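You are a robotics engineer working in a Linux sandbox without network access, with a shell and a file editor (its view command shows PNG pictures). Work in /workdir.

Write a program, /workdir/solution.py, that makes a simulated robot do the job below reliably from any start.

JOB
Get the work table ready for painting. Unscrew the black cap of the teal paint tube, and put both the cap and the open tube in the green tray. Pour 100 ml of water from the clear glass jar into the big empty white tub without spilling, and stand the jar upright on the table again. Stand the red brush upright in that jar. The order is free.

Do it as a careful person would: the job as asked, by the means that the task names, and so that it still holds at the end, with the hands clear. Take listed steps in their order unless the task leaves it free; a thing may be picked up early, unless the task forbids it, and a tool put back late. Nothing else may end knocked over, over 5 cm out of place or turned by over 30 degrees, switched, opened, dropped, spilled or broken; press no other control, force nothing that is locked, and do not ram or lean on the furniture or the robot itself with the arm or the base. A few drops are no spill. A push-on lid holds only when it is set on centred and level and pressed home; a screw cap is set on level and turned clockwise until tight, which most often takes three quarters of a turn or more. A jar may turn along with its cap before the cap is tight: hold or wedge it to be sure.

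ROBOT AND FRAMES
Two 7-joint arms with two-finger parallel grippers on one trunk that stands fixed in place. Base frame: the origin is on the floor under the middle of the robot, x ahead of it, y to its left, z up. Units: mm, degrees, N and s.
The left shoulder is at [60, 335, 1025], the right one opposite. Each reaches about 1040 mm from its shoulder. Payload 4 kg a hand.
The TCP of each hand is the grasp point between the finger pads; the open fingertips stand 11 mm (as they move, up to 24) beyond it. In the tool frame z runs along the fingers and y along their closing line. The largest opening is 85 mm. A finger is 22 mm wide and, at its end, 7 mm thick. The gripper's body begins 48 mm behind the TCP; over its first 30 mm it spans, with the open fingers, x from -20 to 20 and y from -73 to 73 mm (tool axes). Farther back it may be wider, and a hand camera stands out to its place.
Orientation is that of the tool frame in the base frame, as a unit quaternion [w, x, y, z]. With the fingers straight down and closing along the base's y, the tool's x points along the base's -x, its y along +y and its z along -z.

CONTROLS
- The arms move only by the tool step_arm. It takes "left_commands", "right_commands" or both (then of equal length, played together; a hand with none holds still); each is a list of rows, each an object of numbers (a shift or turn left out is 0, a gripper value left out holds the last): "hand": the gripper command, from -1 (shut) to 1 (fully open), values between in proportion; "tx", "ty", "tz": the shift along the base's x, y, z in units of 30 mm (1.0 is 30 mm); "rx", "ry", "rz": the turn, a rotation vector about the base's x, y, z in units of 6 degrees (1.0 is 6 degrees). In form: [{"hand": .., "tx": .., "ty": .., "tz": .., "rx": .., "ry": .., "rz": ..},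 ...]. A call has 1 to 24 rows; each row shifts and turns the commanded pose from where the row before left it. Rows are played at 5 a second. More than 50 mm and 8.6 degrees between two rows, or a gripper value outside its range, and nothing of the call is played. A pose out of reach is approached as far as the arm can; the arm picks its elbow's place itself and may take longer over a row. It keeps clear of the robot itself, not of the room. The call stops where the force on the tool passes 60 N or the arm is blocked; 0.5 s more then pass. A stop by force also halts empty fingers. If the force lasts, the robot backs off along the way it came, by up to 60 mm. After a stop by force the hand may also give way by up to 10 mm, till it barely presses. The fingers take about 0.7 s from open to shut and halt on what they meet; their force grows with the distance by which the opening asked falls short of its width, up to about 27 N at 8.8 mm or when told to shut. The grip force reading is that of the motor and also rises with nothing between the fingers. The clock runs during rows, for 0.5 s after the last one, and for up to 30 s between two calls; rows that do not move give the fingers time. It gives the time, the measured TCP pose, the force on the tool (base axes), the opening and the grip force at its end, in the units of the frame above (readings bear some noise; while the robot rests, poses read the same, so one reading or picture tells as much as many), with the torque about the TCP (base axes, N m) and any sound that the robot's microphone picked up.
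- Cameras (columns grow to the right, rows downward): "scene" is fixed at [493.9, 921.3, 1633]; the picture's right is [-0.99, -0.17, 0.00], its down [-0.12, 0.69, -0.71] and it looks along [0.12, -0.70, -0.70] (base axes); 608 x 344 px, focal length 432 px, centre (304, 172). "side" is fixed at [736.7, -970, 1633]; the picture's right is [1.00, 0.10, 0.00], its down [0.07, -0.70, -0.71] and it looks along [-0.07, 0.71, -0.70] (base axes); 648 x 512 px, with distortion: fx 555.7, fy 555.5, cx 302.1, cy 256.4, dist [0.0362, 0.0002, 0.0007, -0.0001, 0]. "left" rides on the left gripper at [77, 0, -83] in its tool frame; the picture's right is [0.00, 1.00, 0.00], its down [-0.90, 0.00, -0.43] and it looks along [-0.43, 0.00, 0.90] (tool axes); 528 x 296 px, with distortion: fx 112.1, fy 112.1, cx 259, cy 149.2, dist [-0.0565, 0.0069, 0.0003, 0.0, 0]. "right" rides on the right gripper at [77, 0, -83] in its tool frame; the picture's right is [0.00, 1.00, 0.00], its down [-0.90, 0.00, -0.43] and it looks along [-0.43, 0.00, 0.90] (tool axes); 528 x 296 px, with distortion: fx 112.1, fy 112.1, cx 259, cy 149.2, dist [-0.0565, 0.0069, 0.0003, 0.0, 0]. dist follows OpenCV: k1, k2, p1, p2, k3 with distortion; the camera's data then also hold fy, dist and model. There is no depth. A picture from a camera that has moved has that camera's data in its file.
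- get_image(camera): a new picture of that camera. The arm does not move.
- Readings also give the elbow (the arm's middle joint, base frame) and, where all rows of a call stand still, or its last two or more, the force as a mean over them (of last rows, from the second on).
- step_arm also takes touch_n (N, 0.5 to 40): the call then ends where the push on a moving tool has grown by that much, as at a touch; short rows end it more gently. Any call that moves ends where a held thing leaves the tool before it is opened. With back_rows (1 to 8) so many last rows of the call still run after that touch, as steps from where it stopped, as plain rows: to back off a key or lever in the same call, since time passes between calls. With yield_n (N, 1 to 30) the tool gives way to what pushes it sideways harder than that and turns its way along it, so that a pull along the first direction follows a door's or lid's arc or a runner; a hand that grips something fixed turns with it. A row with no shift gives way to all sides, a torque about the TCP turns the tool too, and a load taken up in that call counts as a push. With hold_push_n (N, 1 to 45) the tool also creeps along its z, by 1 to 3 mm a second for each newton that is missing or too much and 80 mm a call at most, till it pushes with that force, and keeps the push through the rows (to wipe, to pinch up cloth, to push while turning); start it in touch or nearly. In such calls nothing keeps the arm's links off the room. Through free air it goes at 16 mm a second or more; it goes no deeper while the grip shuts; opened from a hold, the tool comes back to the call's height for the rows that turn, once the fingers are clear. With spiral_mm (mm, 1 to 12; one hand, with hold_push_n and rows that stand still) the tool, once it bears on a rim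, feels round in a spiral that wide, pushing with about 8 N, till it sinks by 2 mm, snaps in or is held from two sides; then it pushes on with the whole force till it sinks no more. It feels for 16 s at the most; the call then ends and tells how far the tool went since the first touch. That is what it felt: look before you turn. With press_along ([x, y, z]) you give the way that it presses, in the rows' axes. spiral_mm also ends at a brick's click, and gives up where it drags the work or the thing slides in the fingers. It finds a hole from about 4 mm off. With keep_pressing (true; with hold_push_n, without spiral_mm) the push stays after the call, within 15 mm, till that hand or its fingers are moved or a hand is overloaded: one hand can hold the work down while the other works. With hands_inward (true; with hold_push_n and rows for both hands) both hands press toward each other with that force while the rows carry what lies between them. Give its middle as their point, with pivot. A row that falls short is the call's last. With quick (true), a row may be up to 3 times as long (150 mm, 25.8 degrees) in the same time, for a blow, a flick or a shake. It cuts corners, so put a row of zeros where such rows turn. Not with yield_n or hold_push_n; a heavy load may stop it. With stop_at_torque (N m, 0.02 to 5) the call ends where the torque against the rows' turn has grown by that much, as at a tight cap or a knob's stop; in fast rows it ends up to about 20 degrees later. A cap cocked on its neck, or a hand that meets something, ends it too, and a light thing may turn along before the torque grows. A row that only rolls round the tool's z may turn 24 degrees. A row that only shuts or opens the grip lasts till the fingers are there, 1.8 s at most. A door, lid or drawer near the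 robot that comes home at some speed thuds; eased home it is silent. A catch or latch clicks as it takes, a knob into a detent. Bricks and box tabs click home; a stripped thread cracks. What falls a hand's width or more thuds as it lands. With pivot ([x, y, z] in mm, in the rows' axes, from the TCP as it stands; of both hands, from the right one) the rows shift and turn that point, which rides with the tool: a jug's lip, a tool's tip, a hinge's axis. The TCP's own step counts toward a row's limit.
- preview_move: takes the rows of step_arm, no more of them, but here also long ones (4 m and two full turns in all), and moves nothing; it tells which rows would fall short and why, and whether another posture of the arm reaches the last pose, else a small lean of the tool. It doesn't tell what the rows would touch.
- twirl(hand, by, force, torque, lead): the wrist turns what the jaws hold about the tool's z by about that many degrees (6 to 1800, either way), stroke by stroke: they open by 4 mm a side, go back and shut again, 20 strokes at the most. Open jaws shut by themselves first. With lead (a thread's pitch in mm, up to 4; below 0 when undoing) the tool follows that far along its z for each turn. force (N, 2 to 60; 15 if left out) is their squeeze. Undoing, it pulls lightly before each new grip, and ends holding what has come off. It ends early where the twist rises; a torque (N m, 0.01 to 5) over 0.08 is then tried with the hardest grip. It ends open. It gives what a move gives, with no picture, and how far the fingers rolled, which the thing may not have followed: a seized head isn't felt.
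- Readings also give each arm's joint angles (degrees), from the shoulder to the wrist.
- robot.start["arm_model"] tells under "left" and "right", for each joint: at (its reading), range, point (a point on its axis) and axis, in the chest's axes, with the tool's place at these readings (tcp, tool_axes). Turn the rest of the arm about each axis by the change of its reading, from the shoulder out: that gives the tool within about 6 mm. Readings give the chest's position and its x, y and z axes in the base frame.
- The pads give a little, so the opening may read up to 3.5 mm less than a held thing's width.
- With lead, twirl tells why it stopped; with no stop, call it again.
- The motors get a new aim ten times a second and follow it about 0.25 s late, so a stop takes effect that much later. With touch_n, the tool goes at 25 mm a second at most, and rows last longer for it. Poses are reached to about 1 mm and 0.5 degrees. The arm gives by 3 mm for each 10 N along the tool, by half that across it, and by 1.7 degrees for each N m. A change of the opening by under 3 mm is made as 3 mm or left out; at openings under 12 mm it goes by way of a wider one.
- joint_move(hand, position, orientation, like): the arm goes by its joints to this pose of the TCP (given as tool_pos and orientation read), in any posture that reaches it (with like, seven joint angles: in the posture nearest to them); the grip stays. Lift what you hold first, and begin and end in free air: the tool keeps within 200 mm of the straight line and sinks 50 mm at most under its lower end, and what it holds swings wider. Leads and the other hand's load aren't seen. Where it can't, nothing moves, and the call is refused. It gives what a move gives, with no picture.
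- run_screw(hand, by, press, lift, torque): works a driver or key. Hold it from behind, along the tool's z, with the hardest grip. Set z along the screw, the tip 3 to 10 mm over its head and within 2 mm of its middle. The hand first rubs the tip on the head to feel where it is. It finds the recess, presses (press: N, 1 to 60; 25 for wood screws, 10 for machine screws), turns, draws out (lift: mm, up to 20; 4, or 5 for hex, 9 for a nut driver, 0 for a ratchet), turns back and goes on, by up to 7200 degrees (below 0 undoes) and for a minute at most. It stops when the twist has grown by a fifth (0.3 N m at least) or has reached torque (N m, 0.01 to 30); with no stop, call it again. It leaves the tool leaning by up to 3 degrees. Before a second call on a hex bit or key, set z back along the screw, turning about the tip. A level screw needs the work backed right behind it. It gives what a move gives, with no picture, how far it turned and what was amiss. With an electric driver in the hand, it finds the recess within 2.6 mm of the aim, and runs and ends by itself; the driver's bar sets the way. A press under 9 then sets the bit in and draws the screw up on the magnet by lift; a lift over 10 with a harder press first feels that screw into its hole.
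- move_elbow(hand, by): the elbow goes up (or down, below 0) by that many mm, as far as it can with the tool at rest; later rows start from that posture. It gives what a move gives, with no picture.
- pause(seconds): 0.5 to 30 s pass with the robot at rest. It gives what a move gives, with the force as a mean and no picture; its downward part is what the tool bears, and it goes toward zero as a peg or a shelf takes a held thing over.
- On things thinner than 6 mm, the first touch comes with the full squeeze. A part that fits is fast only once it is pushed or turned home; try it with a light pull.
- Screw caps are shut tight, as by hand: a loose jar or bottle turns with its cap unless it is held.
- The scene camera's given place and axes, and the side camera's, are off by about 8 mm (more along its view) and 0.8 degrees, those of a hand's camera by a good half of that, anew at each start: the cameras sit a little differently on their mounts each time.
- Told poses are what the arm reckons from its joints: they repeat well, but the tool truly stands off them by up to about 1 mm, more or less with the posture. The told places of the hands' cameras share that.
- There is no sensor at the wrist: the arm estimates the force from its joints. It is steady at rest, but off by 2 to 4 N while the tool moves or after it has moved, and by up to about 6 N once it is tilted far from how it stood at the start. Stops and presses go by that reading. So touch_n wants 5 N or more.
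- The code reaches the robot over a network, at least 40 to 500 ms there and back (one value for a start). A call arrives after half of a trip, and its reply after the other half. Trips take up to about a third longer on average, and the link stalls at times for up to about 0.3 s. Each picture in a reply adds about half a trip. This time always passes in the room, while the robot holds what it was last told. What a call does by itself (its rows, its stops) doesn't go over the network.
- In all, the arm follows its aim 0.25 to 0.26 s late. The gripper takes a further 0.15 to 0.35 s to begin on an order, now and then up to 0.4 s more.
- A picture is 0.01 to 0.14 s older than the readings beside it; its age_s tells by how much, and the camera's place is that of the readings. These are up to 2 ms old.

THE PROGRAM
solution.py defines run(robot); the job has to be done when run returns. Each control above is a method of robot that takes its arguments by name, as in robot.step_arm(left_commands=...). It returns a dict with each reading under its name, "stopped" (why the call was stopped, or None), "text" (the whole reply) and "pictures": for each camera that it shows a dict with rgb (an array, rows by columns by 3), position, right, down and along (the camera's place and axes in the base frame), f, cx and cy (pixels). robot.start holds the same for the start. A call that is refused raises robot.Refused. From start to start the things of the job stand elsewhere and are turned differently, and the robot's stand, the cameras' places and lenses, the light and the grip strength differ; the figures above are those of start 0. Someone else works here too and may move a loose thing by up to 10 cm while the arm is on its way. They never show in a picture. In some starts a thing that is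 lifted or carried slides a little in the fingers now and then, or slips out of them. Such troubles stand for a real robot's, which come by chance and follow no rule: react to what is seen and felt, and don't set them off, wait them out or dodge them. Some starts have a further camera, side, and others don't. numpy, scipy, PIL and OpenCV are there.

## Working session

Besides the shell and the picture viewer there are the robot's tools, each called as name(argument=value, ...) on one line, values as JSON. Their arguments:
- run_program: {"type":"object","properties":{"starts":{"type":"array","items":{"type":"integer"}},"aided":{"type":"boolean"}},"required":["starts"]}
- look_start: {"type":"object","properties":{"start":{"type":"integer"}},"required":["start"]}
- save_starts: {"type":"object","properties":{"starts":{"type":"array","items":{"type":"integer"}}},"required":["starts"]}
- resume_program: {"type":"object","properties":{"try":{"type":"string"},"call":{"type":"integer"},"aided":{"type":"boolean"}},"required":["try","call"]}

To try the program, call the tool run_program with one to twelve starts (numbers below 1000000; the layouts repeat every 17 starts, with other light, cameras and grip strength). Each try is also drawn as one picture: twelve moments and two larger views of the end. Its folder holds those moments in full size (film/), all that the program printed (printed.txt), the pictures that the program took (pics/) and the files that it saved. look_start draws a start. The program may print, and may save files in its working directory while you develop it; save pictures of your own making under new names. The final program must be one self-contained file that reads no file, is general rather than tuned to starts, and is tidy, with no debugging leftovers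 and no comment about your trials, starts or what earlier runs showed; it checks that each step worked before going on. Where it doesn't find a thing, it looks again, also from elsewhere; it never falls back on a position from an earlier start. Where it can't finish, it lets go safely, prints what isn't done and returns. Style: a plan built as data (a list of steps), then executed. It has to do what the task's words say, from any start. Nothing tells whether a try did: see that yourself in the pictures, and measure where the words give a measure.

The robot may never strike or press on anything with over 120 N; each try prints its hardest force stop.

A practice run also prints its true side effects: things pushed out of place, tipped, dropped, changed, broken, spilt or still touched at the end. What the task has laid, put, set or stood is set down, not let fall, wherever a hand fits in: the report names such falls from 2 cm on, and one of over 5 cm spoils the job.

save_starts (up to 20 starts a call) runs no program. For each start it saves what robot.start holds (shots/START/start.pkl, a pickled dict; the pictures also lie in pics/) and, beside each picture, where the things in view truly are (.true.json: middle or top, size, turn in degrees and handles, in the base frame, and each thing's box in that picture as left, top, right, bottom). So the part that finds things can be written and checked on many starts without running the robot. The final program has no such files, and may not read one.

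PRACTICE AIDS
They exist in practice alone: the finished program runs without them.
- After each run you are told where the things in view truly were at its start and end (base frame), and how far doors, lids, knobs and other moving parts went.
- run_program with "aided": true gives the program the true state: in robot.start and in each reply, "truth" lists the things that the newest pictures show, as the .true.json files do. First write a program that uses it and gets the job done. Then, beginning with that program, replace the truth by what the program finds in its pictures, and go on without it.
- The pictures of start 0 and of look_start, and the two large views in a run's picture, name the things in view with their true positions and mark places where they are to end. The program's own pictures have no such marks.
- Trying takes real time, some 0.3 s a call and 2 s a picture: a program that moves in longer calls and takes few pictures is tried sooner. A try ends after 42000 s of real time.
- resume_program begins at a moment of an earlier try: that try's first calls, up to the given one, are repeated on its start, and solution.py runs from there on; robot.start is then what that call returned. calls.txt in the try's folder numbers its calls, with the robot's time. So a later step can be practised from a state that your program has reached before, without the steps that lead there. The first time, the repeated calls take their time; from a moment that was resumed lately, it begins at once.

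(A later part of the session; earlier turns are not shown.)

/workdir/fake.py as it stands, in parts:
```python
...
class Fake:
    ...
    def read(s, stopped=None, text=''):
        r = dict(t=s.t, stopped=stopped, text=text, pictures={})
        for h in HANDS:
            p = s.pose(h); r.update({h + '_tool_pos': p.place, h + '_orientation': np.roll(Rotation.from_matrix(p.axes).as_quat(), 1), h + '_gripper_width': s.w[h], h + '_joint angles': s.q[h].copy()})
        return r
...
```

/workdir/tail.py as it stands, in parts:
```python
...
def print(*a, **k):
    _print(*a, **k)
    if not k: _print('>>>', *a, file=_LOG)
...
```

run_program(starts=[62,63,64,65,66,67,68,69,70,71,72,73], aided=true)

```text
start 62: the program ran to its end; ended at 401 s after 183 calls; force stops 0; side effects: none; picture: runs/012_start62/film.png
truly, at the start (base frame, mm): paint tube middle [537.0, -177.0, 754.0], turned 90.0 degrees; letter tray middle [667.0, -410.0, 757.0], turned 2.0 degrees; rinsing jar middle [534.0, 36.0, 790.0], turned -72.0 degrees; mixing tub middle [491.0, 379.0, 819.0], turned 47.0 degrees; work table top [750.0, -50.0, 740.0], turned 0.0 degrees; flat brush middle [821.0, 20.0, 855.0], turned 110.0 degrees; tube cap middle [590.0, -123.0, 760.0], turned 90.0 degrees; yellow paint pot lid middle [665.0, -130.0, 789.0], turned -90.0 degrees; yellow paint pot middle [665.0, -130.0, 766.0], turned -90.0 degrees
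truly, at the end (base frame, mm): paint tube middle [684.0, -422.0, 758.0], turned 76.0 degrees; letter tray middle [668.0, -411.0, 757.0], turned 2.0 degrees; rinsing jar middle [547.0, 35.0, 790.0], turned -73.0 degrees; mixing tub middle [491.0, 379.0, 819.0], turned 47.0 degrees; work table top [750.0, -50.0, 740.0], turned 0.0 degrees; flat brush middle [559.0, 4.0, 851.0], turned 50.0 degrees; yellow paint pot lid middle [665.0, -130.0, 789.0], turned -90.0 degrees; yellow paint pot middle [665.0, -130.0, 766.0], turned -90.0 degrees; green paint pot lid middle [700.0, -38.0, 789.0], turned -90.0 degrees; gesso pot lid middle [660.0, 58.0, 789.0], turned -90.0 degrees; green paint pot middle [700.0, -38.0, 766.0], turned -90.0 degrees; gesso pot middle [660.0, 58.0, 766.0], turned -90.0 degrees; tube cap middle [574.0, -369.0, 756.0], turned -133.0 degrees; varnish pot lid middle [695.0, 160.0, 789.0], turned -90.0 degrees; varnish pot middle [695.0, 160.0, 766.0], turned -90.0 degrees; brush pot middle [795.0, 10.0, 792.0], turned 0.0 degrees
truly, parts that move: small spray bottle trigger turns from 0 (shut) to 20 (open) degrees: -0 at the start, -0 to -0 on the way, -0 at the end
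The jar has given -1 ml.
Setback in 'make sure of the 100 ml': the jar is not to be seen where it was.
Setback in 'make sure of the 100 ml': the jar is not to be seen where it was.
Setback in 'make sure of the 100 ml': the jar is not to be seen where it was.
Setback in 'make sure of the 100 ml': the jar is not to be seen where it was.
The brush leans in the jar by 13 degrees.
Not done: make sure of the 100 ml.

start 63: the program ran to its end; ended at 448 s after 197 calls; force stops 0; side effects: none; picture: runs/012_start63/film.png
truly, at the start (base frame, mm): paint tube middle [537.0, -127.0, 754.0], turned 90.0 degrees; letter tray middle [651.0, -392.0, 757.0], turned 19.0 degrees; rinsing jar middle [482.0, 45.0, 790.0], turned 32.0 degrees; mixing tub middle [481.0, 307.0, 819.0], turned 115.0 degrees; work table top [750.0, 0.0, 740.0], turned 0.0 degrees; flat brush middle [821.0, 70.0, 855.0], turned 110.0 degrees; gesso pot lid middle [660.0, 108.0, 789.0], turned -90.0 degrees; gesso pot middle [660.0, 108.0, 766.0], turned -90.0 degrees; varnish pot lid middle [695.0, 210.0, 789.0], turned -90.0 degrees; green paint pot lid middle [700.0, 12.0, 789.0], turned -90.0 degrees; tube cap middle [590.0, -73.0, 760.0], turned 90.0 degrees; yellow paint pot lid middle [665.0, -80.0, 789.0], turned -90.0 degrees; varnish pot middle [695.0, 210.0, 766.0], turned -90.0 degrees; green paint pot middle [700.0, 12.0, 766.0], turned -90.0 degrees
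truly, at the end (base frame, mm): paint tube middle [666.0, -421.0, 758.0], turned 77.0 degrees; letter tray middle [652.0, -393.0, 757.0], turned 19.0 degrees; rinsing jar middle [552.0, 45.0, 790.0], turned 33.0 degrees; mixing tub middle [481.0, 307.0, 819.0], turned 115.0 degrees; work table top [750.0, 0.0, 740.0], turned 0.0 degrees; flat brush middle [563.0, 14.0, 851.0], turned 52.0 degrees; yellow paint pot lid middle [665.0, -80.0, 789.0], turned -90.0 degrees; yellow paint pot middle [665.0, -80.0, 766.0], turned -90.0 degrees; gesso pot lid middle [660.0, 108.0, 789.0], turned -90.0 degrees; green paint pot lid middle [700.0, 12.0, 789.0], turned -90.0 degrees; gesso pot middle [660.0, 108.0, 766.0], turned -90.0 degrees; tube cap middle [578.0, -356.0, 756.0], turned -145.0 degrees; varnish pot lid middle [695.0, 210.0, 789.0], turned -90.0 degrees; green paint pot middle [700.0, 12.0, 766.0], turned -90.0 degrees; varnish pot middle [695.0, 210.0, 766.0], turned -90.0 degrees; brush pot middle [795.0, 60.0, 792.0], turned 0.0 degrees
truly, parts that move: small spray bottle trigger turns from 0 (shut) to 20 (open) degrees: -0 at the start, -0 to -0 on the way, -0 at the end
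The jar has given 9 ml.
The jar has slid down in the fingers.
Setback in 'make sure of the 100 ml': the jar is not to be seen where it was.
Setback in 'make sure of the 100 ml': the jar is not to be seen where it was.
Setback in 'make sure of the 100 ml': the jar is not to be seen where it was.
Setback in 'make sure of the 100 ml': the jar is not to be seen where it was.
The brush leans in the jar by 14 degrees.
Not done: make sure of the 100 ml.

start 64: the program ran to its end; ended at 491 s after 233 calls; force stops 0; side effects: water jar tipped; spilled 224 ml or g; something was spilt; picture: runs/012_start64/film.png
truly, at the start (base frame, mm): paint tube middle [587.0, -127.0, 754.0], turned 90.0 degrees; letter tray middle [565.0, -391.0, 757.0], turned 13.0 degrees; rinsing jar middle [443.0, -92.0, 790.0], turned 115.0 degrees; mixing tub middle [505.0, 253.0, 819.0], turned 87.0 degrees; work table top [800.0, 0.0, 740.0], turned 0.0 degrees; flat brush middle [871.0, 70.0, 855.0], turned 110.0 degrees
truly, at the end (base frame, mm): paint tube middle [566.0, -421.0, 758.0], turned 75.0 degrees; letter tray middle [565.0, -391.0, 757.0], turned 13.0 degrees; rinsing jar middle [491.0, -178.0, 780.0], turned -167.0 degrees; mixing tub middle [505.0, 253.0, 819.0], turned 87.0 degrees; work table top [800.0, 0.0, 740.0], turned 0.0 degrees; flat brush middle [525.0, -340.0, 773.0], turned 1.0 degrees; tube cap middle [503.0, -343.0, 756.0], turned -133.0 degrees; texture paste jar middle [780.0, 715.0, 1102.0], turned 0.0 degrees; lid middle [760.0, 705.0, 893.0], turned -40.0 degrees; jar lid middle [780.0, 715.0, 1140.0], turned 0.0 degrees; fan plug middle [775.0, 545.0, 784.0], turned 0.0 degrees; paint bottle middle [760.0, 705.0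, 799.0], turned -40.0 degrees; sponge middle [735.0, 320.0, 756.0]; lid middle [822.0, 735.0, 863.0], turned -48.0 degrees
truly, parts that move: small spray bottle trigger turns from 0 (shut) to 20 (open) degrees: -0 at the start, -0 to -0 on the way, -0 at the end
The jar has given -2 ml.
Setback in 'make sure of the 100 ml': the jar is not to be seen where it was.
Setback in 'make sure of the 100 ml': the jar is not to be seen where it was.
Setback in 'make sure of the 100 ml': the jar is not to be seen where it was.
Setback in 'make sure of the 100 ml': the jar is not to be seen where it was.
Setback in 'stand the brush in the jar': the brush does not stand in the jar.
Setback in 'stand the brush in the jar': the jar has not been found.
Setback in 'stand the brush in the jar': the jar has not been found.
Setback in 'stand the brush in the jar': the jar has not been found.
Not done: make sure of the 100 ml; stand the brush in the jar.

start 65: the program ran to its end; ended at 519 s after 292 calls; force stops 0; side effects: mixing tub was pushed out of place; picture: runs/012_start65/film.png
truly, at the start (base frame, mm): paint tube middle [587.0, -77.0, 754.0], turned 90.0 degrees; letter tray middle [734.0, -356.0, 757.0], turned -90.0 degrees; rinsing jar middle [447.0, 158.0, 790.0], turned 37.0 degrees; mixing tub middle [502.0, 377.0, 819.0], turned 155.0 degrees; work table top [800.0, 50.0, 740.0], turned 0.0 degrees; flat brush middle [871.0, 120.0, 855.0], turned 110.0 degrees
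truly, at the end (base frame, mm): paint tube middle [732.0, -384.0, 758.0], turned 87.0 degrees; letter tray middle [735.0, -357.0, 757.0], turned -90.0 degrees; rinsing jar middle [481.0, 154.0, 790.0], turned 44.0 degrees; mixing tub middle [452.0, 515.0, 819.0], turned 145.0 degrees; work table top [800.0, 50.0, 740.0], turned 0.0 degrees; flat brush middle [508.0, 147.0, 837.0], turned 47.0 degrees; texture paste jar middle [780.0, 765.0, 1102.0], turned 0.0 degrees; lid middle [760.0, 755.0, 893.0], turned -40.0 degrees; jar lid middle [780.0, 765.0, 1140.0], turned 0.0 degrees; fan plug middle [775.0, 595.0, 784.0], turned 0.0 degrees; sponge middle [735.0, 370.0, 756.0]; tube cap middle [679.0, -263.0, 756.0], turned -125.0 degrees; paint bottle middle [760.0, 755.0, 799.0], turned -40.0 degrees
truly, parts that move: small spray bottle trigger turns from 0 (shut) to 20 (open) degrees: -0 at the start, -0 to -0 on the way, -0 at the end; softbox switch turns from -9 (shut) to 9 (open) degrees: 9 at the start, 9 to 9 on the way, 9 at the end
The jar has given -2 ml.
The jar has moved.
Setback in 'make sure of the 100 ml': the jar is not to be seen where it was.
Setback in 'make sure of the 100 ml': the jar is not to be seen where it was.
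Setback in 'make sure of the 100 ml': the jar is not to be seen where it was.
Setback in 'make sure of the 100 ml': the jar is not to be seen where it was.
The brush leans in the jar by 37 degrees.
The brush leans in the jar by 38 degrees.
Setback in 'stand the brush in the jar': the left hand fell short (None).
The brush has moved.
The brush has moved.
The brush has moved.
The brush has moved.
Setback in 'stand the brush in the jar': the brush does not stay in one place.
The brush has moved.
The brush has moved.
The brush has moved.
Setback in 'stand the brush in the jar': the left hand fell short (None).
The brush has moved.
The brush has moved.
Setback in 'stand the brush in the jar': the left hand fell short (None).
Not done: make sure of the 100 ml; stand the brush in the jar.

start 66: the program ran to its end; ended at 491 s after 219 calls; force stops 0; side effects: pot green was pushed out of place; picture: runs/012_start66/film.png
truly, at the start (base frame, mm): paint tube middle [587.0, -127.0, 754.0], turned 90.0 degrees; letter tray middle [763.0, -375.0, 757.0], turned -87.0 degrees; rinsing jar middle [491.0, 35.0, 790.0], turned 14.0 degrees; mixing tub middle [505.0, 364.0, 819.0], turned -9.0 degrees; work table top [800.0, 0.0, 740.0], turned 0.0 degrees; flat brush middle [871.0, 70.0, 855.0], turned 110.0 degrees
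truly, at the end (base frame, mm): paint tube middle [763.0, -402.0, 758.0], turned 90.0 degrees; letter tray middle [763.0, -375.0, 757.0], turned -87.0 degrees; rinsing jar middle [528.0, 35.0, 790.0], turned 14.0 degrees; mixing tub middle [505.0, 364.0, 819.0], turned -9.0 degrees; work table top [800.0, 0.0, 740.0], turned 0.0 degrees; flat brush middle [545.0, 6.0, 851.0], turned 50.0 degrees; yellow paint pot lid middle [715.0, -80.0, 789.0], turned -90.0 degrees; yellow paint pot middle [715.0, -80.0, 766.0], turned -90.0 degrees; tube cap middle [702.0, -295.0, 756.0], turned -120.0 degrees; gesso pot lid middle [710.0, 108.0, 789.0], turned -90.0 degrees; gesso pot middle [710.0, 108.0, 766.0], turned -90.0 degrees; varnish pot lid middle [745.0, 210.0, 789.0], turned -90.0 degrees; green paint pot lid middle [782.0, 43.0, 789.0], turned -48.0 degrees; green paint pot middle [782.0, 43.0, 766.0], turned -48.0 degrees; varnish pot middle [745.0, 210.0, 766.0], turned -90.0 degrees; sponge middle [735.0, 320.0, 756.0]
truly, parts that move: small spray bottle trigger turns from 0 (shut) to 20 (open) degrees: -0 at the start, -0 to -0 on the way, -0 at the end
The jar has given 3 ml.
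Setback in 'make sure of the 100 ml': the jar is not to be seen where it was.
The jar has moved.
Setback in 'make sure of the 100 ml': the right hand met something on its way to the jar.
The jar has moved.
The jar has moved.
The jar has moved.
Setback in 'make sure of the 100 ml': the jar is not in the right hand.
The jar is out of the right hand.
The jar has moved.
Setback in 'make sure of the 100 ml': the jar is not in the right hand.
The jar is out of the right hand.
The brush has moved.
Setback in 'stand the brush in the jar': the left hand fell short (None).
The brush leans in the jar by 12 degrees.
Not done: make sure of the 100 ml.

start 67: the program ran to its end; ended at 545 s after 268 calls; force stops 0; side effects: pot green was pushed out of place; picture: runs/012_start67/film.png
truly, at the start (base frame, mm): paint tube middle [587.0, -77.0, 754.0], turned 90.0 degrees; letter tray middle [679.0, -382.0, 757.0], turned -91.0 degrees; rinsing jar middle [552.0, 233.0, 790.0], turned 118.0 degrees; mixing tub middle [496.0, 474.0, 819.0], turned -39.0 degrees; work table top [800.0, 50.0, 740.0], turned 0.0 degrees; flat brush middle [871.0, 120.0, 855.0], turned 110.0 degrees; tube cap middle [640.0, -23.0, 760.0], turned 90.0 degrees; yellow paint pot lid middle [715.0, -30.0, 789.0], turned -90.0 degrees; yellow paint pot middle [715.0, -30.0, 766.0], turned -90.0 degrees
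truly, at the end (base frame, mm): paint tube middle [681.0, -416.0, 758.0], turned 91.0 degrees; letter tray middle [679.0, -382.0, 757.0], turned -91.0 degrees; rinsing jar middle [627.0, 250.0, 790.0], turned 108.0 degrees; mixing tub middle [496.0, 474.0, 819.0], turned -39.0 degrees; work table top [800.0, 50.0, 740.0], turned 0.0 degrees; flat brush middle [638.0, 225.0, 835.0], turned 29.0 degrees; texture paste jar middle [780.0, 765.0, 1102.0], turned 0.0 degrees; lid middle [760.0, 755.0, 893.0], turned -40.0 degrees; fan plug middle [775.0, 595.0, 784.0], turned 0.0 degrees; tube cap middle [631.0, -290.0, 756.0], turned -108.0 degrees; sponge middle [735.0, 370.0, 756.0]; paint bottle middle [760.0, 755.0, 799.0], turned -40.0 degrees
truly, parts that move: small spray bottle trigger turns from 0 (shut) to 20 (open) degrees: -0 at the start, -0 to -0 on the way, -0 at the end; softbox switch turns from -9 (shut) to 9 (open) degrees: 9 at the start, 9 to 9 on the way, 9 at the end
The jar has given -6 ml.
The jar has slid down in the fingers.
Setback in 'make sure of the 100 ml': the jar is not to be seen where it was.
The jar has moved.
Setback in 'make sure of the 100 ml': the right hand met something on its way to the jar.
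The jar has moved.
Setback in 'make sure of the 100 ml': the jar is not in the right hand.
The jar is out of the right hand.
The jar has moved.
The jar has moved.
Setback in 'make sure of the 100 ml': the jar is not in the right hand.
The jar is out of the right hand.
Setback in 'stand the brush in the jar': the jar is not to be seen where it was.
Setback in 'stand the brush in the jar': the jar has not been found.
Setback in 'stand the brush in the jar': the jar has not been found.
The brush leans in the jar by 37 degrees.
The brush has moved.
The brush has moved.
The brush has moved.
Setback in 'stand the brush in the jar': the left hand fell short (None).
Not done: make sure of the 100 ml; stand the brush in the jar.

start 68: the program ran to its end; ended at 1032 s after 525 calls; force stops 0; side effects: none; picture: runs/012_start68/film.png
truly, at the start (base frame, mm): paint tube middle [637.0, -127.0, 754.0], turned 90.0 degrees; letter tray middle [830.0, -310.0, 757.0], turned 90.0 degrees; rinsing jar middle [639.0, 29.0, 790.0], turned 139.0 degrees; mixing tub middle [586.0, 449.0, 819.0], turned -42.0 degrees; work table top [850.0, 0.0, 740.0], turned 0.0 degrees; flat brush middle [921.0, 70.0, 855.0], turned 110.0 degrees; tube cap middle [690.0, -73.0, 760.0], turned 90.0 degrees
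truly, at the end (base frame, mm): paint tube middle [825.0, -323.0, 758.0], turned 74.0 degrees; letter tray middle [830.0, -310.0, 757.0], turned 90.0 degrees; rinsing jar middle [712.0, 77.0, 790.0], turned -159.0 degrees; mixing tub middle [586.0, 449.0, 819.0], turned -42.0 degrees; work table top [850.0, 0.0, 740.0], turned 0.0 degrees; flat brush middle [727.0, 54.0, 835.0], turned 27.0 degrees; texture paste jar middle [830.0, 715.0, 1102.0], turned 0.0 degrees; lid middle [810.0, 705.0, 893.0], turned -40.0 degrees; jar lid middle [830.0, 715.0, 1140.0], turned 0.0 degrees; fan plug middle [825.0, 545.0, 784.0], turned 0.0 degrees
truly, parts that move: small spray bottle trigger turns from 0 (shut) to 20 (open) degrees: -0 at the start, -0 to -0 on the way, -0 at the end
The jar has given -3 ml.
The jar has slid down in the fingers.
The jar has slid down in the fingers.
The jar has slid down in the fingers.
Setback in 'make sure of the 100 ml': the jar is not to be seen where it was.
The jar has slid down in the fingers.
The jar has slid down in the fingers.
The jar has slid down in the fingers.
The jar has slid down in the fingers.
The jar has slid down in the fingers.
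Setback in 'make sure of the 100 ml': the jar and the tub do not stay in place.
The jar has slid down in the fingers.
The jar has slid down in the fingers.
The jar has slid down in the fingers.
The jar has slid down in the fingers.
The jar has slid down in the fingers.
Setback in 'make sure of the 100 ml': the jar and the tub do not stay in place.
The jar has slid down in the fingers.
The jar has slid down in the fingers.
The jar has slid down in the fingers.
The jar has slid down in the fingers.
The jar has slid down in the fingers.
Setback in 'make sure of the 100 ml': the jar and the tub do not stay in place.
While clearing the right hand: joint_move was refused: it found no way there; nothing moved.
The brush leans in the jar by 34 degrees.
The brush has moved.
The brush has moved.
The brush has moved.
The brush has moved.
Setback in 'stand the brush in the jar': the brush does not stay in one place.
Setback in 'stand the brush in the jar': the jar has not been found.
Setback in 'stand the brush in the jar': the jar has not been found.
Setback in 'stand the brush in the jar': the jar has not been found.
Not done: make sure of the 100 ml; stand the brush in the jar.

start 69: the program ran to its end; ended at 546 s after 253 calls; force stops 0; side effects: brush pot tipped; brush pot was pushed out of place; picture: runs/012_start69/film.png
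truly, at the start (base frame, mm): paint tube middle [587.0, -127.0, 754.0], turned 90.0 degrees; letter tray middle [780.0, -310.0, 757.0], turned 90.0 degrees; rinsing jar middle [586.0, 105.0, 790.0], turned 121.0 degrees; mixing tub middle [549.0, 371.0, 819.0], turned -61.0 degrees; work table top [800.0, 0.0, 740.0], turned 0.0 degrees; flat brush middle [871.0, 70.0, 855.0], turned 110.0 degrees
truly, at the end (base frame, mm): paint tube middle [777.0, -343.0, 758.0], turned 90.0 degrees; letter tray middle [781.0, -311.0, 757.0], turned 90.0 degrees; rinsing jar middle [596.0, 108.0, 790.0], turned 122.0 degrees; mixing tub middle [549.0, 371.0, 819.0], turned -61.0 degrees; work table top [800.0, 0.0, 740.0], turned 0.0 degrees; flat brush middle [854.0, 86.0, 745.0], turned 100.0 degrees; texture paste jar middle [780.0, 715.0, 1102.0], turned 0.0 degrees; lid middle [760.0, 705.0, 893.0], turned -40.0 degrees; jar lid middle [780.0, 715.0, 1140.0], turned 0.0 degrees; fan plug middle [775.0, 545.0, 784.0], turned 0.0 degrees; paint bottle middle [760.0, 705.0, 799.0], turned -40.0 degrees; sponge middle [735.0, 320.0, 756.0]; lid middle [822.0, 735.0, 863.0], turned -48.0 degrees
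truly, parts that move: small spray bottle trigger turns from 0 (shut) to 20 (open) degrees: -0 at the start, -0 to -0 on the way, -0 at the end
The jar has given 8 ml.
Setback in 'make sure of the 100 ml': the jar is not to be seen where it was.
The jar has moved.
The jar has moved.
The jar has moved.
Setback in 'make sure of the 100 ml': the jar is not in the right hand.
The jar is out of the right hand.
The jar has moved.
Setback in 'make sure of the 100 ml': the right hand met something on its way to the jar.
The jar has moved.
Setback in 'make sure of the 100 ml': the jar is not in the right hand.
The jar is out of the right hand.
The brush has moved.
Setback in 'stand the brush in the jar': the left hand fell short (None).
Setback in 'stand the brush in the jar': the brush is not to be seen in the hand.
Setback in 'stand the brush in the jar': the brush is not to be seen in the hand.
Setback in 'stand the brush in the jar': the brush is not to be seen in the hand.
Not done: make sure of the 100 ml; stand the brush in the jar.

start 70: the program ran to its end; ended at 494 s after 241 calls; force stops 0; side effects: none; picture: runs/012_start70/film.png
truly, at the start (base frame, mm): paint tube middle [587.0, -127.0, 754.0], turned 90.0 degrees; letter tray middle [720.0, -381.0, 757.0], turned -174.0 degrees; rinsing jar middle [598.0, 27.0, 790.0], turned 143.0 degrees; mixing tub middle [509.0, 223.0, 819.0], turned 93.0 degrees; work table top [800.0, 0.0, 740.0], turned 0.0 degrees; flat brush middle [871.0, 70.0, 855.0], turned 110.0 degrees
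truly, at the end (base frame, mm): paint tube middle [733.0, -395.0, 758.0], turned 72.0 degrees; letter tray middle [721.0, -382.0, 757.0], turned -174.0 degrees; rinsing jar middle [636.0, 26.0, 790.0], turned 142.0 degrees; mixing tub middle [509.0, 223.0, 819.0], turned 93.0 degrees; work table top [800.0, 0.0, 740.0], turned 0.0 degrees; flat brush middle [884.0, 78.0, 843.0], turned 88.0 degrees; lid middle [760.0, 705.0, 893.0], turned -40.0 degrees; tube cap middle [622.0, -318.0, 756.0], turned -135.0 degrees; fan plug middle [775.0, 545.0, 784.0], turned 0.0 degrees; paint bottle middle [760.0, 705.0, 799.0], turned -40.0 degrees; sponge middle [735.0, 320.0, 756.0]; lid middle [822.0, 735.0, 863.0], turned -48.0 degrees
truly, parts that move: small spray bottle trigger turns from 0 (shut) to 20 (open) degrees: -0 at the start, -0 to -0 on the way, -0 at the end
The jar has given -1 ml.
Setback in 'make sure of the 100 ml': the jar is not to be seen where it was.
The jar has moved.
The jar has moved.
The jar has moved.
Setback in 'make sure of the 100 ml': the jar is not in the right hand.
The jar is out of the right hand.
The jar has moved.
The jar has moved.
Setback in 'make sure of the 100 ml': the jar is not in the right hand.
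The jar is out of the right hand.
The jar has moved.
Setback in 'make sure of the 100 ml': the right hand met something on its way to the jar.
Setback in 'stand the brush in the jar': the left hand fell short (None).
Setback in 'stand the brush in the jar': the jar has not been found.
Setback in 'stand the brush in the jar': the jar has not been found.
Setback in 'stand the brush in the jar': the jar has not been found.
Not done: make sure of the 100 ml; stand the brush in the jar.

start 71: the program ran to its end; ended at 495 s after 221 calls; force stops 0; side effects: none; picture: runs/012_start71/film.png
truly, at the start (base frame, mm): paint tube middle [537.0, -177.0, 754.0], turned 90.0 degrees; letter tray middle [602.0, -429.0, 757.0], turned 170.0 degrees; rinsing jar middle [394.0, -48.0, 790.0], turned -169.0 degrees; mixing tub middle [438.0, 331.0, 819.0], turned -100.0 degrees; work table top [750.0, -50.0, 740.0], turned 0.0 degrees; flat brush middle [821.0, 20.0, 855.0], turned 110.0 degrees; gesso pot lid middle [660.0, 58.0, 789.0], turned -90.0 degrees; varnish pot lid middle [695.0, 160.0, 789.0], turned -90.0 degrees
truly, at the end (base frame, mm): paint tube middle [618.0, -426.0, 758.0], turned 74.0 degrees; letter tray middle [602.0, -429.0, 757.0], turned 170.0 degrees; rinsing jar middle [432.0, -50.0, 790.0], turned -170.0 degrees; mixing tub middle [438.0, 331.0, 819.0], turned -100.0 degrees; work table top [750.0, -50.0, 740.0], turned 0.0 degrees; flat brush middle [444.0, -81.0, 852.0], turned -9.0 degrees; yellow paint pot lid middle [665.0, -130.0, 789.0], turned -90.0 degrees; tube cap middle [521.0, -380.0, 756.0], turned -131.0 degrees; yellow paint pot middle [665.0, -130.0, 766.0], turned -90.0 degrees; green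 paint pot lid middle [700.0, -38.0, 789.0], turned -90.0 degrees; green paint pot middle [700.0, -38.0, 766.0], turned -90.0 degrees; gesso pot lid middle [660.0, 58.0, 789.0], turned -90.0 degrees; gesso pot middle [660.0, 58.0, 766.0], turned -90.0 degrees; brush pot middle [795.0, 10.0, 792.0], turned 0.0 degrees; varnish pot lid middle [695.0, 160.0, 789.0], turned -90.0 degrees; varnish pot middle [695.0, 160.0, 766.0], turned -90.0 degrees
truly, parts that move: small spray bottle trigger turns from 0 (shut) to 20 (open) degrees: -0 at the start, -0 to -0 on the way, -0 at the end
The jar has given -4 ml.
Setback in 'make sure of the 100 ml': the jar is not to be seen where it was.
Setback in 'make sure of the 100 ml': the jar is not to be seen where it was.
Setback in 'make sure of the 100 ml': the jar is not to be seen where it was.
Setback in 'make sure of the 100 ml': the jar is not to be seen where it was.
The brush leans in the jar by 35 degrees.
The brush leans in the jar by 37 degrees.
The brush leans in the jar by 11 degrees.
Not done: make sure of the 100 ml.

start 72: the program ran to its end; ended at 565 s after 269 calls; force stops 0; side effects: none; picture: runs/012_start72/film.png
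truly, at the start (base frame, mm): paint tube middle [537.0, -77.0, 754.0], turned 90.0 degrees; letter tray middle [583.0, -356.0, 757.0], turned -154.0 degrees; rinsing jar middle [393.0, 131.0, 790.0], turned -57.0 degrees; mixing tub middle [457.0, 330.0, 819.0], turned -126.0 degrees; work table top [750.0, 50.0, 740.0], turned 0.0 degrees; flat brush middle [821.0, 120.0, 855.0], turned 110.0 degrees
truly, at the end (base frame, mm): paint tube middle [598.0, -399.0, 758.0], turned 75.0 degrees; letter tray middle [583.0, -356.0, 757.0], turned -154.0 degrees; rinsing jar middle [558.0, 140.0, 790.0], turned -65.0 degrees; mixing tub middle [457.0, 330.0, 819.0], turned -126.0 degrees; work table top [750.0, 50.0, 740.0], turned 0.0 degrees; flat brush middle [575.0, 111.0, 851.0], turned 49.0 degrees; yellow paint pot lid middle [665.0, -30.0, 789.0], turned -90.0 degrees; yellow paint pot middle [665.0, -30.0, 766.0], turned -90.0 degrees; gesso pot lid middle [660.0, 158.0, 789.0], turned -90.0 degrees; varnish pot lid middle [695.0, 260.0, 789.0], turned -90.0 degrees; gesso pot middle [660.0, 158.0, 766.0], turned -90.0 degrees; green paint pot lid middle [700.0, 62.0, 789.0], turned -90.0 degrees; varnish pot middle [695.0, 260.0, 766.0], turned -90.0 degrees; green paint pot middle [700.0, 62.0, 766.0], turned -90.0 degrees; sponge middle [685.0, 370.0, 756.0]; small spray bottle trigger middle [830.0, 324.0, 920.0], turned to -0.0 degrees (shut 0.0, open 20.0)
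truly, parts that move: small spray bottle trigger turns from 0 (shut) to 20 (open) degrees: -0 at the start, -0 to -0 on the way, -0 at the end
The jar has given -2 ml.
The jar has slid down in the fingers.
The jar has slid down in the fingers.
Setback in 'make sure of the 100 ml': the jar is not to be seen where it was.
The jar has slid down in the fingers.
Setback in 'make sure of the 100 ml': the jar is not to be seen where it was.
The jar has slid down in the fingers.
Setback in 'make sure of the 100 ml': the jar is not to be seen where it was.
The jar has slid down in the fingers.
Setback in 'make sure of the 100 ml': the jar is not to be seen where it was.
Setback in 'stand the brush in the jar': the left hand fell short (None).
The brush leans in the jar by 11 degrees.
Not done: make sure of the 100 ml.

start 73: the program ran to its end; ended at 442 s after 183 calls; force stops 0; side effects: none; picture: runs/012_start73/film.png
truly, at the start (base frame, mm): paint tube middle [587.0, -127.0, 754.0], turned 90.0 degrees; letter tray middle [716.0, -448.0, 757.0], turned -169.0 degrees; rinsing jar middle [553.0, 78.0, 790.0], turned 23.0 degrees; mixing tub middle [520.0, 421.0, 819.0], turned 126.0 degrees; work table top [800.0, 0.0, 740.0], turned 0.0 degrees; flat brush middle [871.0, 70.0, 855.0], turned 110.0 degrees; gesso pot lid middle [710.0, 108.0, 789.0], turned -90.0 degrees
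truly, at the end (base frame, mm): paint tube middle [714.0, -472.0, 758.0], turned 76.0 degrees; letter tray middle [716.0, -448.0, 757.0], turned -169.0 degrees; rinsing jar middle [590.0, 77.0, 790.0], turned 22.0 degrees; mixing tub middle [520.0, 421.0, 819.0], turned 126.0 degrees; work table top [800.0, 0.0, 740.0], turned 0.0 degrees; flat brush middle [599.0, 46.0, 852.0], turned 52.0 degrees; yellow paint pot lid middle [715.0, -80.0, 789.0], turned -90.0 degrees; yellow paint pot middle [715.0, -80.0, 766.0], turned -90.0 degrees; gesso pot lid middle [710.0, 108.0, 789.0], turned -90.0 degrees; green paint pot lid middle [750.0, 12.0, 789.0], turned -90.0 degrees; gesso pot middle [710.0, 108.0, 766.0], turned -90.0 degrees; varnish pot lid middle [745.0, 210.0, 789.0], turned -90.0 degrees; green paint pot middle [750.0, 12.0, 766.0], turned -90.0 degrees; varnish pot middle [745.0, 210.0, 766.0], turned -90.0 degrees; tube cap middle [623.0, -422.0, 756.0], turned -115.0 degrees; small spray bottle trigger middle [880.0, 274.0, 920.0], turned to -0.0 degrees (shut 0.0, open 20.0)
truly, parts that move: small spray bottle trigger turns from 0 (shut) to 20 (open) degrees: -0 at the start, -0 to -0 on the way, -0 at the end; softbox switch turns from -9 (shut) to 9 (open) degrees: 9 at the start, 9 to 9 on the way, 9 at the end
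The jar has given 1 ml.
Setback in 'make sure of the 100 ml': the jar is not to be seen where it was.
Setback in 'make sure of the 100 ml': the jar is not to be seen where it was.
The jar has moved.
Setback in 'make sure of the 100 ml': the jar is not to be seen where it was.
Setback in 'make sure of the 100 ml': the jar is not to be seen where it was.
The brush leans in the jar by 9 degrees.
Not done: make sure of the 100 ml.
```

```bash
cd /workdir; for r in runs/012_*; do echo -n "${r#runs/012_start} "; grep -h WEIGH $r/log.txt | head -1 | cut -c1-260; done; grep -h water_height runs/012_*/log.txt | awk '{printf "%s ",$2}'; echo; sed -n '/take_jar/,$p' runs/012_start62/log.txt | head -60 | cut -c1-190
```

```text
62 WEIGH [([-0.1, -5.8, -3.8], [-0.15, -0.07, 0.63]), ([-0.1, -5.9, -3.9], [-0.15, -0.07, 0.65]), ([-0.5, -4.0, -3.7], [-0.32, -0.13, 0.52]), ([-0.7, -4.1, -3.5], [-0.33, -0.13, 0.51])]
63 WEIGH [([-0.6, 0.7, -1.5], [-0.62, -0.13, 0.15]), ([-0.6, 0.6, -1.5], [-0.61, -0.13, 0.14]), ([-0.2, 0.6, -2.1], [-0.44, 0.02, 0.22]), ([-0.2, 0.6, -2.2], [-0.43, -0.01, 0.23])]
64 WEIGH [([0.2, -3.9, -3.5], [-0.27, 0.08, 0.51]), ([0.2, -3.9, -3.6], [-0.27, 0.07, 0.53]), ([-1.3, -3.5, -3.5], [-0.07, 0.02, 0.4]), ([-1.4, -3.6, -3.4], [-0.06, 0.02, 0.4])]
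65 WEIGH [([-1.8, 0.6, -4.2], [0.26, 0.08, -0.24]), ([-1.7, 0.5, -4.0], [0.25, 0.1, -0.22]), ([0.2, 1.5, -5.2], [0.32, 0.14, 0.0]), ([0.5, 1.3, -5.2], [0.3, 0.17, 0.02])]
66 WEIGH [([2.1, -2.3, -3.8], [-0.01, 0.19, 0.24]), ([2.1, -2.2, -3.8], [-0.01, 0.18, 0.25]), ([0.3, -4.9, -3.7], [0.18, 0.17, 0.38]), ([0.3, -5.0, -4.0], [0.21, 0.17, 0.39])]
67 WEIGH [([0.6, 0.9, -1.7], [-0.44, 0.23, -0.16]), ([0.4, 0.6, -1.4], [-0.46, 0.24, -0.17]), ([1.0, 0.1, -1.4], [-0.41, 0.13, 0.04]), ([1.0, 0.1, -1.8], [-0.38, 0.1, 0.05])]
68 WEIGH [([0.0, 1.1, -0.4], [-0.42, 0.24, 0.08]), ([0.0, 1.1, -0.3], [-0.43, 0.25, 0.08]), ([0.2, 1.1, 0.1], [-0.57, 0.35, 0.19]), ([0.1, 1.1, 0.1], [-0.57, 0.34, 0.2])]
69 WEIGH [([-0.8, 0.7, -4.4], [-0.03, 0.3, -0.17]), ([-0.8, 0.6, -4.4], [-0.03, 0.31, -0.16]), ([-0.3, -0.6, -6.1], [0.19, 0.11, 0.0]), ([-0.3, -0.6, -6.1], [0.2, 0.13, -0.01])]
70 WEIGH [([-0.5, -1.9, -7.1], [0.4, -0.04, -0.06]), ([-0.3, -1.8, -7.1], [0.38, -0.03, -0.05]), ([1.0, -1.3, -7.1], [0.36, 0.06, 0.15]), ([1.0, -1.5, -7.4], [0.38, 0.05, 0.17])]
71 WEIGH [([-1.1, 0.9, -6.9], [0.08, -0.19, -0.23]), ([-1.0, 1.0, -7.0], [0.09, -0.18, -0.2]), ([0.3, -0.1, -7.0], [0.14, -0.04, 0.04]), ([0.3, -0.1, -7.0], [0.13, -0.02, 0.02])]
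72 WEIGH [([-0.3, 1.4, -1.4], [-0.34, 0.37, -0.2]), ([-0.2, 1.6, -1.4], [-0.34, 0.37, -0.21]), ([-1.3, 2.5, -2.1], [-0.35, 0.27, -0.33]), ([-1.2, 2.5, -2.1], [-0.36, 0.27, -0.32])]
73 WEIGH [([-3.5, 1.9, -6.4], [0.12, -0.05, -0.62]), ([-3.6, 1.7, -6.4], [0.12, -0.07, -0.63]), ([-2.7, 1.4, -6.6], [0.2, -0.16, -0.49]), ([-2.6, 1.6, -6.6], [0.2, -0.17, -0.51])]
62.7 63.0 63.7 61.5 63.3 63.9 65.9 66.4 64.0 63.3 65.0 66.5 64.0 64.7 66.4 64.4 65.8 66.0 65.4 66.3 66.8 67.3 63.7 63.5 
51 t119.0 rows2 move<take_jar<pour r[ 480 -520 1050] w57.7 g0 F[-1 -3  0] q[-46  12  -9  98 -22  58  67]  
52 t125.8 joint_move swing<take_jar<pour r[ 491  -65 1006] w57.7 g0 F[ 0 -6 -1] q[-13  28 -16 129  77 -55 -22]  
53 t128.2 rows4 move<close_in<take_jar r[498 -48 880] w85.0 g0 F[-1 -5  2] q[ -7  50 -13 130  64 -61   4]  
54 img right look<look<close_in 
     find_jar [533.9  36.  740. ] h0.0 r90.0 q0.55 w64.0 0.07s
55 t130.8 rows3 move<close_in<take_jar r[509 -21 818] w85.0 g0 F[ 1 -3  1] q[ -3  61 -13 125  58 -63  11]  
56 img right look<look<close_in 
     find_jar [534.6  35.6 740. ] h0.0 r90.0 q0.56 w63.6 0.07s
57 img right look<look<gauge 
     find_jar [534.6  35.5 740. ] h0.0 r90.0 q0.54 w63.7 0.07s
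     water_height 62.7
58 t135.1 rows13 feel<grasp<take_jar r[532  30 798] w85.0 g0 F[ 0 -6  0] q[  4  64 -15 118  52 -60  10]  
59 t137.0 rows1 grip<grasp<take_jar r[532  31 799] w79.2 g30 F[-1 -4  1] q[  4  64 -15 118  52 -60  10]  
60 t142.7 rows24 move<pour r[ 510  341 1023] w79.2 g30 F[ 0 -2 -5] q[ 50  42  -7  89   7 -22   0]  
61 t143.9 rows2 move<pour r[ 509  358 1023] w79.2 g30 F[ 1 -3 -6] q[ 53  44  -5  86   4 -20   0]  
62 img right look<look<see_held_jar jar[ 511  364 1014]/0
     find_held_jar [511.8 362.7 965.8] h0.0 r90.0 q0.37  0.00s
63 img left look<look<pour 
     find_tub [490.  378.3 740. ] h0.0 r90.0 q0.82  0.03s
DRY pour [36. 38. 42. 46. 51. 55. 59. 64. 66. 66. 66. 66. 66. 66. 66. 62. 54. 46. 38. 30. 22. 18.]
64 t146.1 rows3 move<_weigh<_tip r[ 510  358 1048] w79.2 g30 F[ 0 -2 -5] q[ 52  42  -5  85   4 -17   0]  
65 t147.7 rows4 move<_weigh<_tip r[ 508  359 1022] w79.2 g30 F[ 0 -6 -4] q[ 53  44  -5  86   4 -20   1]  
66 t150.0 pause _weigh<_tip<pour   
67 t152.2 pause _weigh<_tip<pour   
68 t153.6 rows3 move<_weigh<_tip r[ 509  358 1048] w79.2 g30 F[ 1 -2 -4] q[ 52  42  -5  85   4 -17   0]  
69 t155.2 rows4 move<_weigh<_tip r[ 508  358 1022] w79.2 g30 F[-1 -4 -3] q[ 53  44  -5  86   4 -20   1]  
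70 t157.5 pause _weigh<_tip<pour   
71 t159.7 pause _weigh<_tip<pour   
WEIGH [([-0.1, -5.8, -3.8], [-0.15, -0.07, 0.63]), ([-0.1, -5.9, -3.9], [-0.15, -0.07, 0.65]), ([-0.5, -4.0, -3.7], [-0.32, -0.13, 0.52]), ([-0.7, -4.1, -3.5], [-0.33, -0.13, 0.51])]
72 t163.6 rows15 move<stand_jar r[544  31 847] w79.2 g30 F[ 0 -4 -4] q[  3  57 -15 118  54 -57   3]  
73 t166.0 rows8 feel<set_down<stand_jar r[545  31 809] w79.2 g30 F[ 1 -5 -5] q[  4  62 -14 116  53 -59   7]  
74 t168.3 rows10 feel<set_down<stand_jar r[545  31 799] w79.2 g30 F[ 0 -5 -4] q[  4  64 -14 116  54 -59   7] STOP stopped in row 8 (right hand): the force on the tool changed by as much as w
75 t169.5 rows1 grip<open_fingers<stand_jar r[544  30 800] w85.0 g0 F[ 1 -5  1] q[  4  64 -14 116  53 -60   8]  
76 t171.1 rows4 move<stand_jar r[521 -23 817] w85.0 g0 F[ 1 -5  1] q[ -3  61 -12 123  59 -63  10]  
77 img right look<look<gauge jar[547  36 790]/0
     find_jar [547.7  36.  740. ] h0.0 r90.0 q0.54 w62.7 0.07s
     water_height 63.0
DRY gauge 62.72775 63.02775
>>> The jar has given -1 ml.
78 t173.4 rows5 move<take_jar<pour r[ 521  -23 1000] w85.0 g0 F[ 1 -4  0] q[ -7  32 -19 124  70 -50 -21]  
79 t174.7 joint_move swing<take_jar<pour r[ 502  -62 1006] w85.0 g0 F[ 0 -4  0] q[-12  28 -18 129  74 -53 -21]  
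80 t176.4 rows4 move<close_in<take_jar r[509 -45 878] w85.0 g0 F[ 1 -4  3] q[ -6  51 -14 129  61 -60   4]  
81 img right look<look<close_in 
     find_jar [547.3  38.  740. ] h0.0 r90.0 q0.33 w86.9 0.07s
82 t178.4 rows3 move<close_in<take_jar r[521 -19 819] w85.0 g0 F[ 1 -5  0] q[ -1  61 -12 124  55 -63  11]  
83 img right look<look<close_in 
     find_jar None 0.07s
>>> Setback in 'make sure of the 100 ml': the jar is not to be seen where it was.
84 t180.7 pause take_note_of_losses<regroup   
85 t182.0 rows1 grip<open_fingers<lift_clear l[ 380  620 1120] w80.7 g0 F[ 1  0 -1] q[-54  29  19  69 -40 110 128]  
86 t183.8 rows5 lift_clear<regroup l[ 361  653 1166] w80.7 g0 F[ 2 -1 -2] q[-66  32   5  55 -37 118 120]  
87 t184.8 rows1 grip<open_fingers<lift_clear r[521 -19 820] w85.0 g0 F[ 0 -5  0] q[ -1  61 -12 125  55 -63  11]  
88 t187.8 rows11 lift_clear<regroup r[ 496  -70 1000] w85.0 g0 F[ 0 -3  0] q[-13  29 -16 130  74 -55 -20]  
89 t194.9 joint_move swing<regroup l[ 560  339 1060] w80.7 g0 F[ 0  1 -1] q[ 6 16  9 88 -2 62 -2]  
90 t201.7 joint_move swing<regroup r[ 560 -339 1060] w85.0 g0 F[ 0 -2  0] q[ 6 16  9 88 -2 62 -2]  
91 t202.9 rows2 move<look_round<regroup l[ 560  340 1060] w80.7 g0 F[ 0  0 -1] q[ 6 16  9 88 -2 62 -2] r[ 560 -340 1060] w85.0 g0 F[ 1 -1  1] q[ 6 16  9 88 -2 62 -2]  
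92 img left look<look<look_round 
93 img right look<look<look_round 
94 t206.4 rows9 move<look_round<regroup l[ 620  190 1029] w80.7 g0 F[ 0  0 -1] q[  0  29 -10  76 -11  63  50] r[ 620 -190 1031] w85.0 g0 F[0 0 2] q[  0  28 -10  76 -11  63  51]  
95 img left look<look<look_round 
```

```bash
cd /workdir && cat > lg.py <<'EOF'
import sys,re
# usage: lg.py run from_pattern [nlines] [occurrence]
L=open(sys.argv[1]+'/log.txt').read().split('\n'); pat=sys.argv[2]; n=int(sys.argv[3]) if len(sys.argv)>3 else 40
idx=[i for i,l in enumerate(L) if re.search(pat,l)]; i=idx[int(sys.argv[4]) if len(sys.argv)>4 else 0]
for l in L[i:i+n]:
    l=re.sub(r' +',' ',l).replace('[ ','[').replace(' ]',']').replace('look<look<','').replace('move<','').replace('<stand_brush','').replace(' h0.0 r90.0','')
    l=re.sub(r' \d\.\d\ds$','',l); l=re.sub(r' g\d+ F\[[^]]*\]','',l) if 'STOP' not in l else l
    l=l.replace('stopped in row','row').replace('the force on the tool changed by as much as was asked','touch')
    print(l[:170])
EOF
for s in 71 ; do echo == $s; python3 lg.py runs/012_start$s stand_brush 75; done
```

```text
== 71
164 t405.4 rows13 stand_brush l[759 71 1060] w84.9 q[5 34 -15 79 -21 21 29] r[591 -265 960] w85.1 q[-46 53 -34 93 -50 62 130] 
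165 t407.4 rows3 close_in<take_brush l[758 71 1008] w40.5 q[2 38 -20 84 -22 13 33] 
166 img left close_in 
167 img right close_in 
 find_brush [836. 23.2 959.1] h12.8 r81.0 q0.64
168 t410.3 rows3 close_in<take_brush l[802 39 930] w40.5 q[6 49 -19 77 -20 7 34] 
169 img left close_in 
170 img right close_in 
 find_brush [837.3 23.6 960.9] h14.4 r80.2 q0.60
171 t413.9 rows8 feel<grasp<take_brush l[828 21 907] w40.5 q[10 54 -16 70 -21 10 32] 
172 t415.5 rows1 grip<grasp<take_brush l[828 22 907] w9.2 q[9 54 -16 70 -21 10 32] 
173 t417.3 rows5 take_brush l[851 27 1040] w9.2 q[12 48 -8 55 -19 30 23] 
174 t419.8 rows7 take_brush l[579 -50 1089] w9.2 q[77 21 45 106 -13 4 -4] 
175 img right take_brush brush[580 -50 1037]/1
 find_held_brush [581.9 -51.3 1144.] h-15.9 r89.7 q0.92
 find_jar [433.4 -54. 740.] q0.41 w69.9
176 t424.5 rows11 lower_brush l[439 -68 948] w9.2 q[-10 40 -55 126 18 -18 27] 
177 t426.6 rows6 feel<set_down<lower_brush l[439 -67 919] w9.2 q[-7 44 -51 127 18 -23 30] 
178 t429.4 rows10 feel<set_down<lower_brush l[438 -68 905] w9.2 g25 F[2 1 0] q[-6 46 -48 128 19 -26 31] STOP row 10 (left hand): touch; the commanded pose now lies on the
179 t431.3 rows5 lower_brush l[446 -90 904] w9.2 q[3 39 -44 119 11 -9 28] 
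180 t432.9 rows1 grip<open_fingers<lower_brush l[447 -91 903] w31.5 q[3 40 -44 118 11 -9 28] 
181 t434.8 rows5 lower_brush l[416 -7 1004] w31.5 q[-31 31 -75 123 13 8 27] 
182 img left stand_brush jar[431 -48 790]/0 brush[443 -74 835]/34
183 img right stand_brush 
 brush_in_jar [469.9 -122. 923.3] h-60.8 r54.7 q0.79
>>> The brush leans in the jar by 35 degrees.
184 t438.1 rows5 close_in<take_brush l[431 -65 1012] w40.5 q[18 25 -40 91 22 51 -6] 
185 img left close_in 
186 img right close_in 
 find_brush [471.3 -125.1 932.3] h-62.6 r66.9 q0.74
187 t440.8 rows4 close_in<take_brush l[449 -89 916] w40.5 q[24 30 -29 106 33 20 -17] 
188 img left close_in 
189 img right close_in 
 find_brush [471.1 -125.6 932.3] h-63.3 r66.9 q0.77
190 t444.6 rows9 feel<grasp<take_brush l[462 -107 882] w40.5 q[30 35 -23 104 36 16 -20] 
191 t446.4 rows1 grip<grasp<take_brush l[462 -107 882] w8.7 q[30 35 -22 104 36 16 -20] 
192 t448.2 rows5 take_brush l[486 -154 1006] w8.7 q[26 33 -35 84 27 40 -9] 
193 t450.6 rows6 take_brush l[580 -54 1090] w8.7 q[47 18 5 100 52 17 -62] 
194 img right take_brush brush[565 -46 1032]/11
 find_held_brush [584.4 -56.6 1143.9] h-27.0 r78.9 q0.84
 find_jar [433.4 -54.2 740.] q0.40 w70.4
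195 t454.2 rows11 lower_brush l[442 -75 948] w8.7 q[22 32 -6 130 50 -49 -13] 
196 t456.2 rows6 feel<set_down<lower_brush l[441 -75 922] w8.7 q[22 36 -6 130 48 -52 -9] 
197 t458.6 rows10 feel<set_down<lower_brush l[441 -75 912] w8.7 g25 F[1 1 1] q[23 38 -6 131 46 -54 -6] STOP row 7 (left hand): touch; the commanded pose now lies on the r
198 t460.4 rows5 lower_brush l[449 -98 910] w8.7 q[26 34 -8 123 51 -35 -18] 
199 t462.0 rows1 grip<open_fingers<lower_brush l[449 -98 910] w30.4 q[26 34 -9 122 52 -34 -19] 
200 t464.1 rows5 lower_brush l[416 -6 999] w30.4 q[9 15 -13 130 81 -35 -43] 
201 img left stand_brush jar[431 -49 790]/0 brush[441 -75 835]/34
202 img right stand_brush 
 brush_in_jar [455. -131.9 919.3] h-74.3 r52.9 q0.87
>>> The brush leans in the jar by 37 degrees.
203 t468.4 rows6 close_in<take_brush l[417 -73 1008] w40.5 q[70 20 28 94 168 -47 -154] 
204 img left close_in 
205 img right close_in 
 find_brush [449.3 -125.5 930.5] h-85.3 r67.0 q0.79
206 t471.1 rows4 close_in<take_brush l[433 -90 914] w40.5 q[68 27 25 111 146 -16 -134] 
207 img left close_in 
208 img right close_in 
 find_brush [446.9 -131.8 948.9] h-88.9 r66.9 q0.83
209 t474.3 rows6 feel<grasp<take_brush l[446 -110 898] w40.5 q[66 31 22 108 144 -15 -132] 
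210 t475.9 rows1 grip<grasp<take_brush l[446 -110 899] w8.1 q[66 30 22 108 144 -15 -132] 
211 t477.8 rows5 take_brush l[448 -163 1022] w8.1 q[84 30 47 89 150 -41 -144] 
212 t480.0 rows7 take_brush l[579 -54 1090] w8.1 q[87 28 64 99 134 -22 -156] 
213 img right take_brush brush[571 -51 1017]/12
 find_held_brush [597.5 -62.4 1143.2] h-24.7 r77.1 q0.80
 find_jar [433.2 -54.3 740.] q0.40 w70.7
214 t484.6 rows11 lower_brush l[436 -64 946] w8.1 q[30 31 6 131 56 -54 -19] 
215 t487.0 rows6 feel<set_down<lower_brush l[436 -64 924] w8.1 g25 F[2 2 -1] q[30 35 6 132 52 -57 -14] STOP row 6 (left hand): touch; the commanded pose now lies on the r
216 t488.6 rows12 feel<set_down<lower_brush l[436 -64 924] w8.1 g25 F[1 2 0] q[30 35 6 132 52 -57 -14] STOP row 4 (left hand): touch; the commanded pose now lies on the r
217 t490.6 rows5 lower_brush l[445 -85 924] w8.1 q[33 30 3 124 61 -38 -30] 
218 t492.1 rows1 grip<open_fingers<lower_brush l[446 -86 923] w30.4 q[33 30 3 124 60 -38 -29] 
219 t493.9 rows5 lower_brush l[411 6 1013] w30.4 q[21 11 3 130 89 -40 -52] 
220 img left stand_brush jar[432 -50 790]/0 brush[444 -81 852]/9
221 img right stand_brush 
 brush_in_jar [447.4 -93. 959.2] h-68.5 r79.2 q0.87
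```

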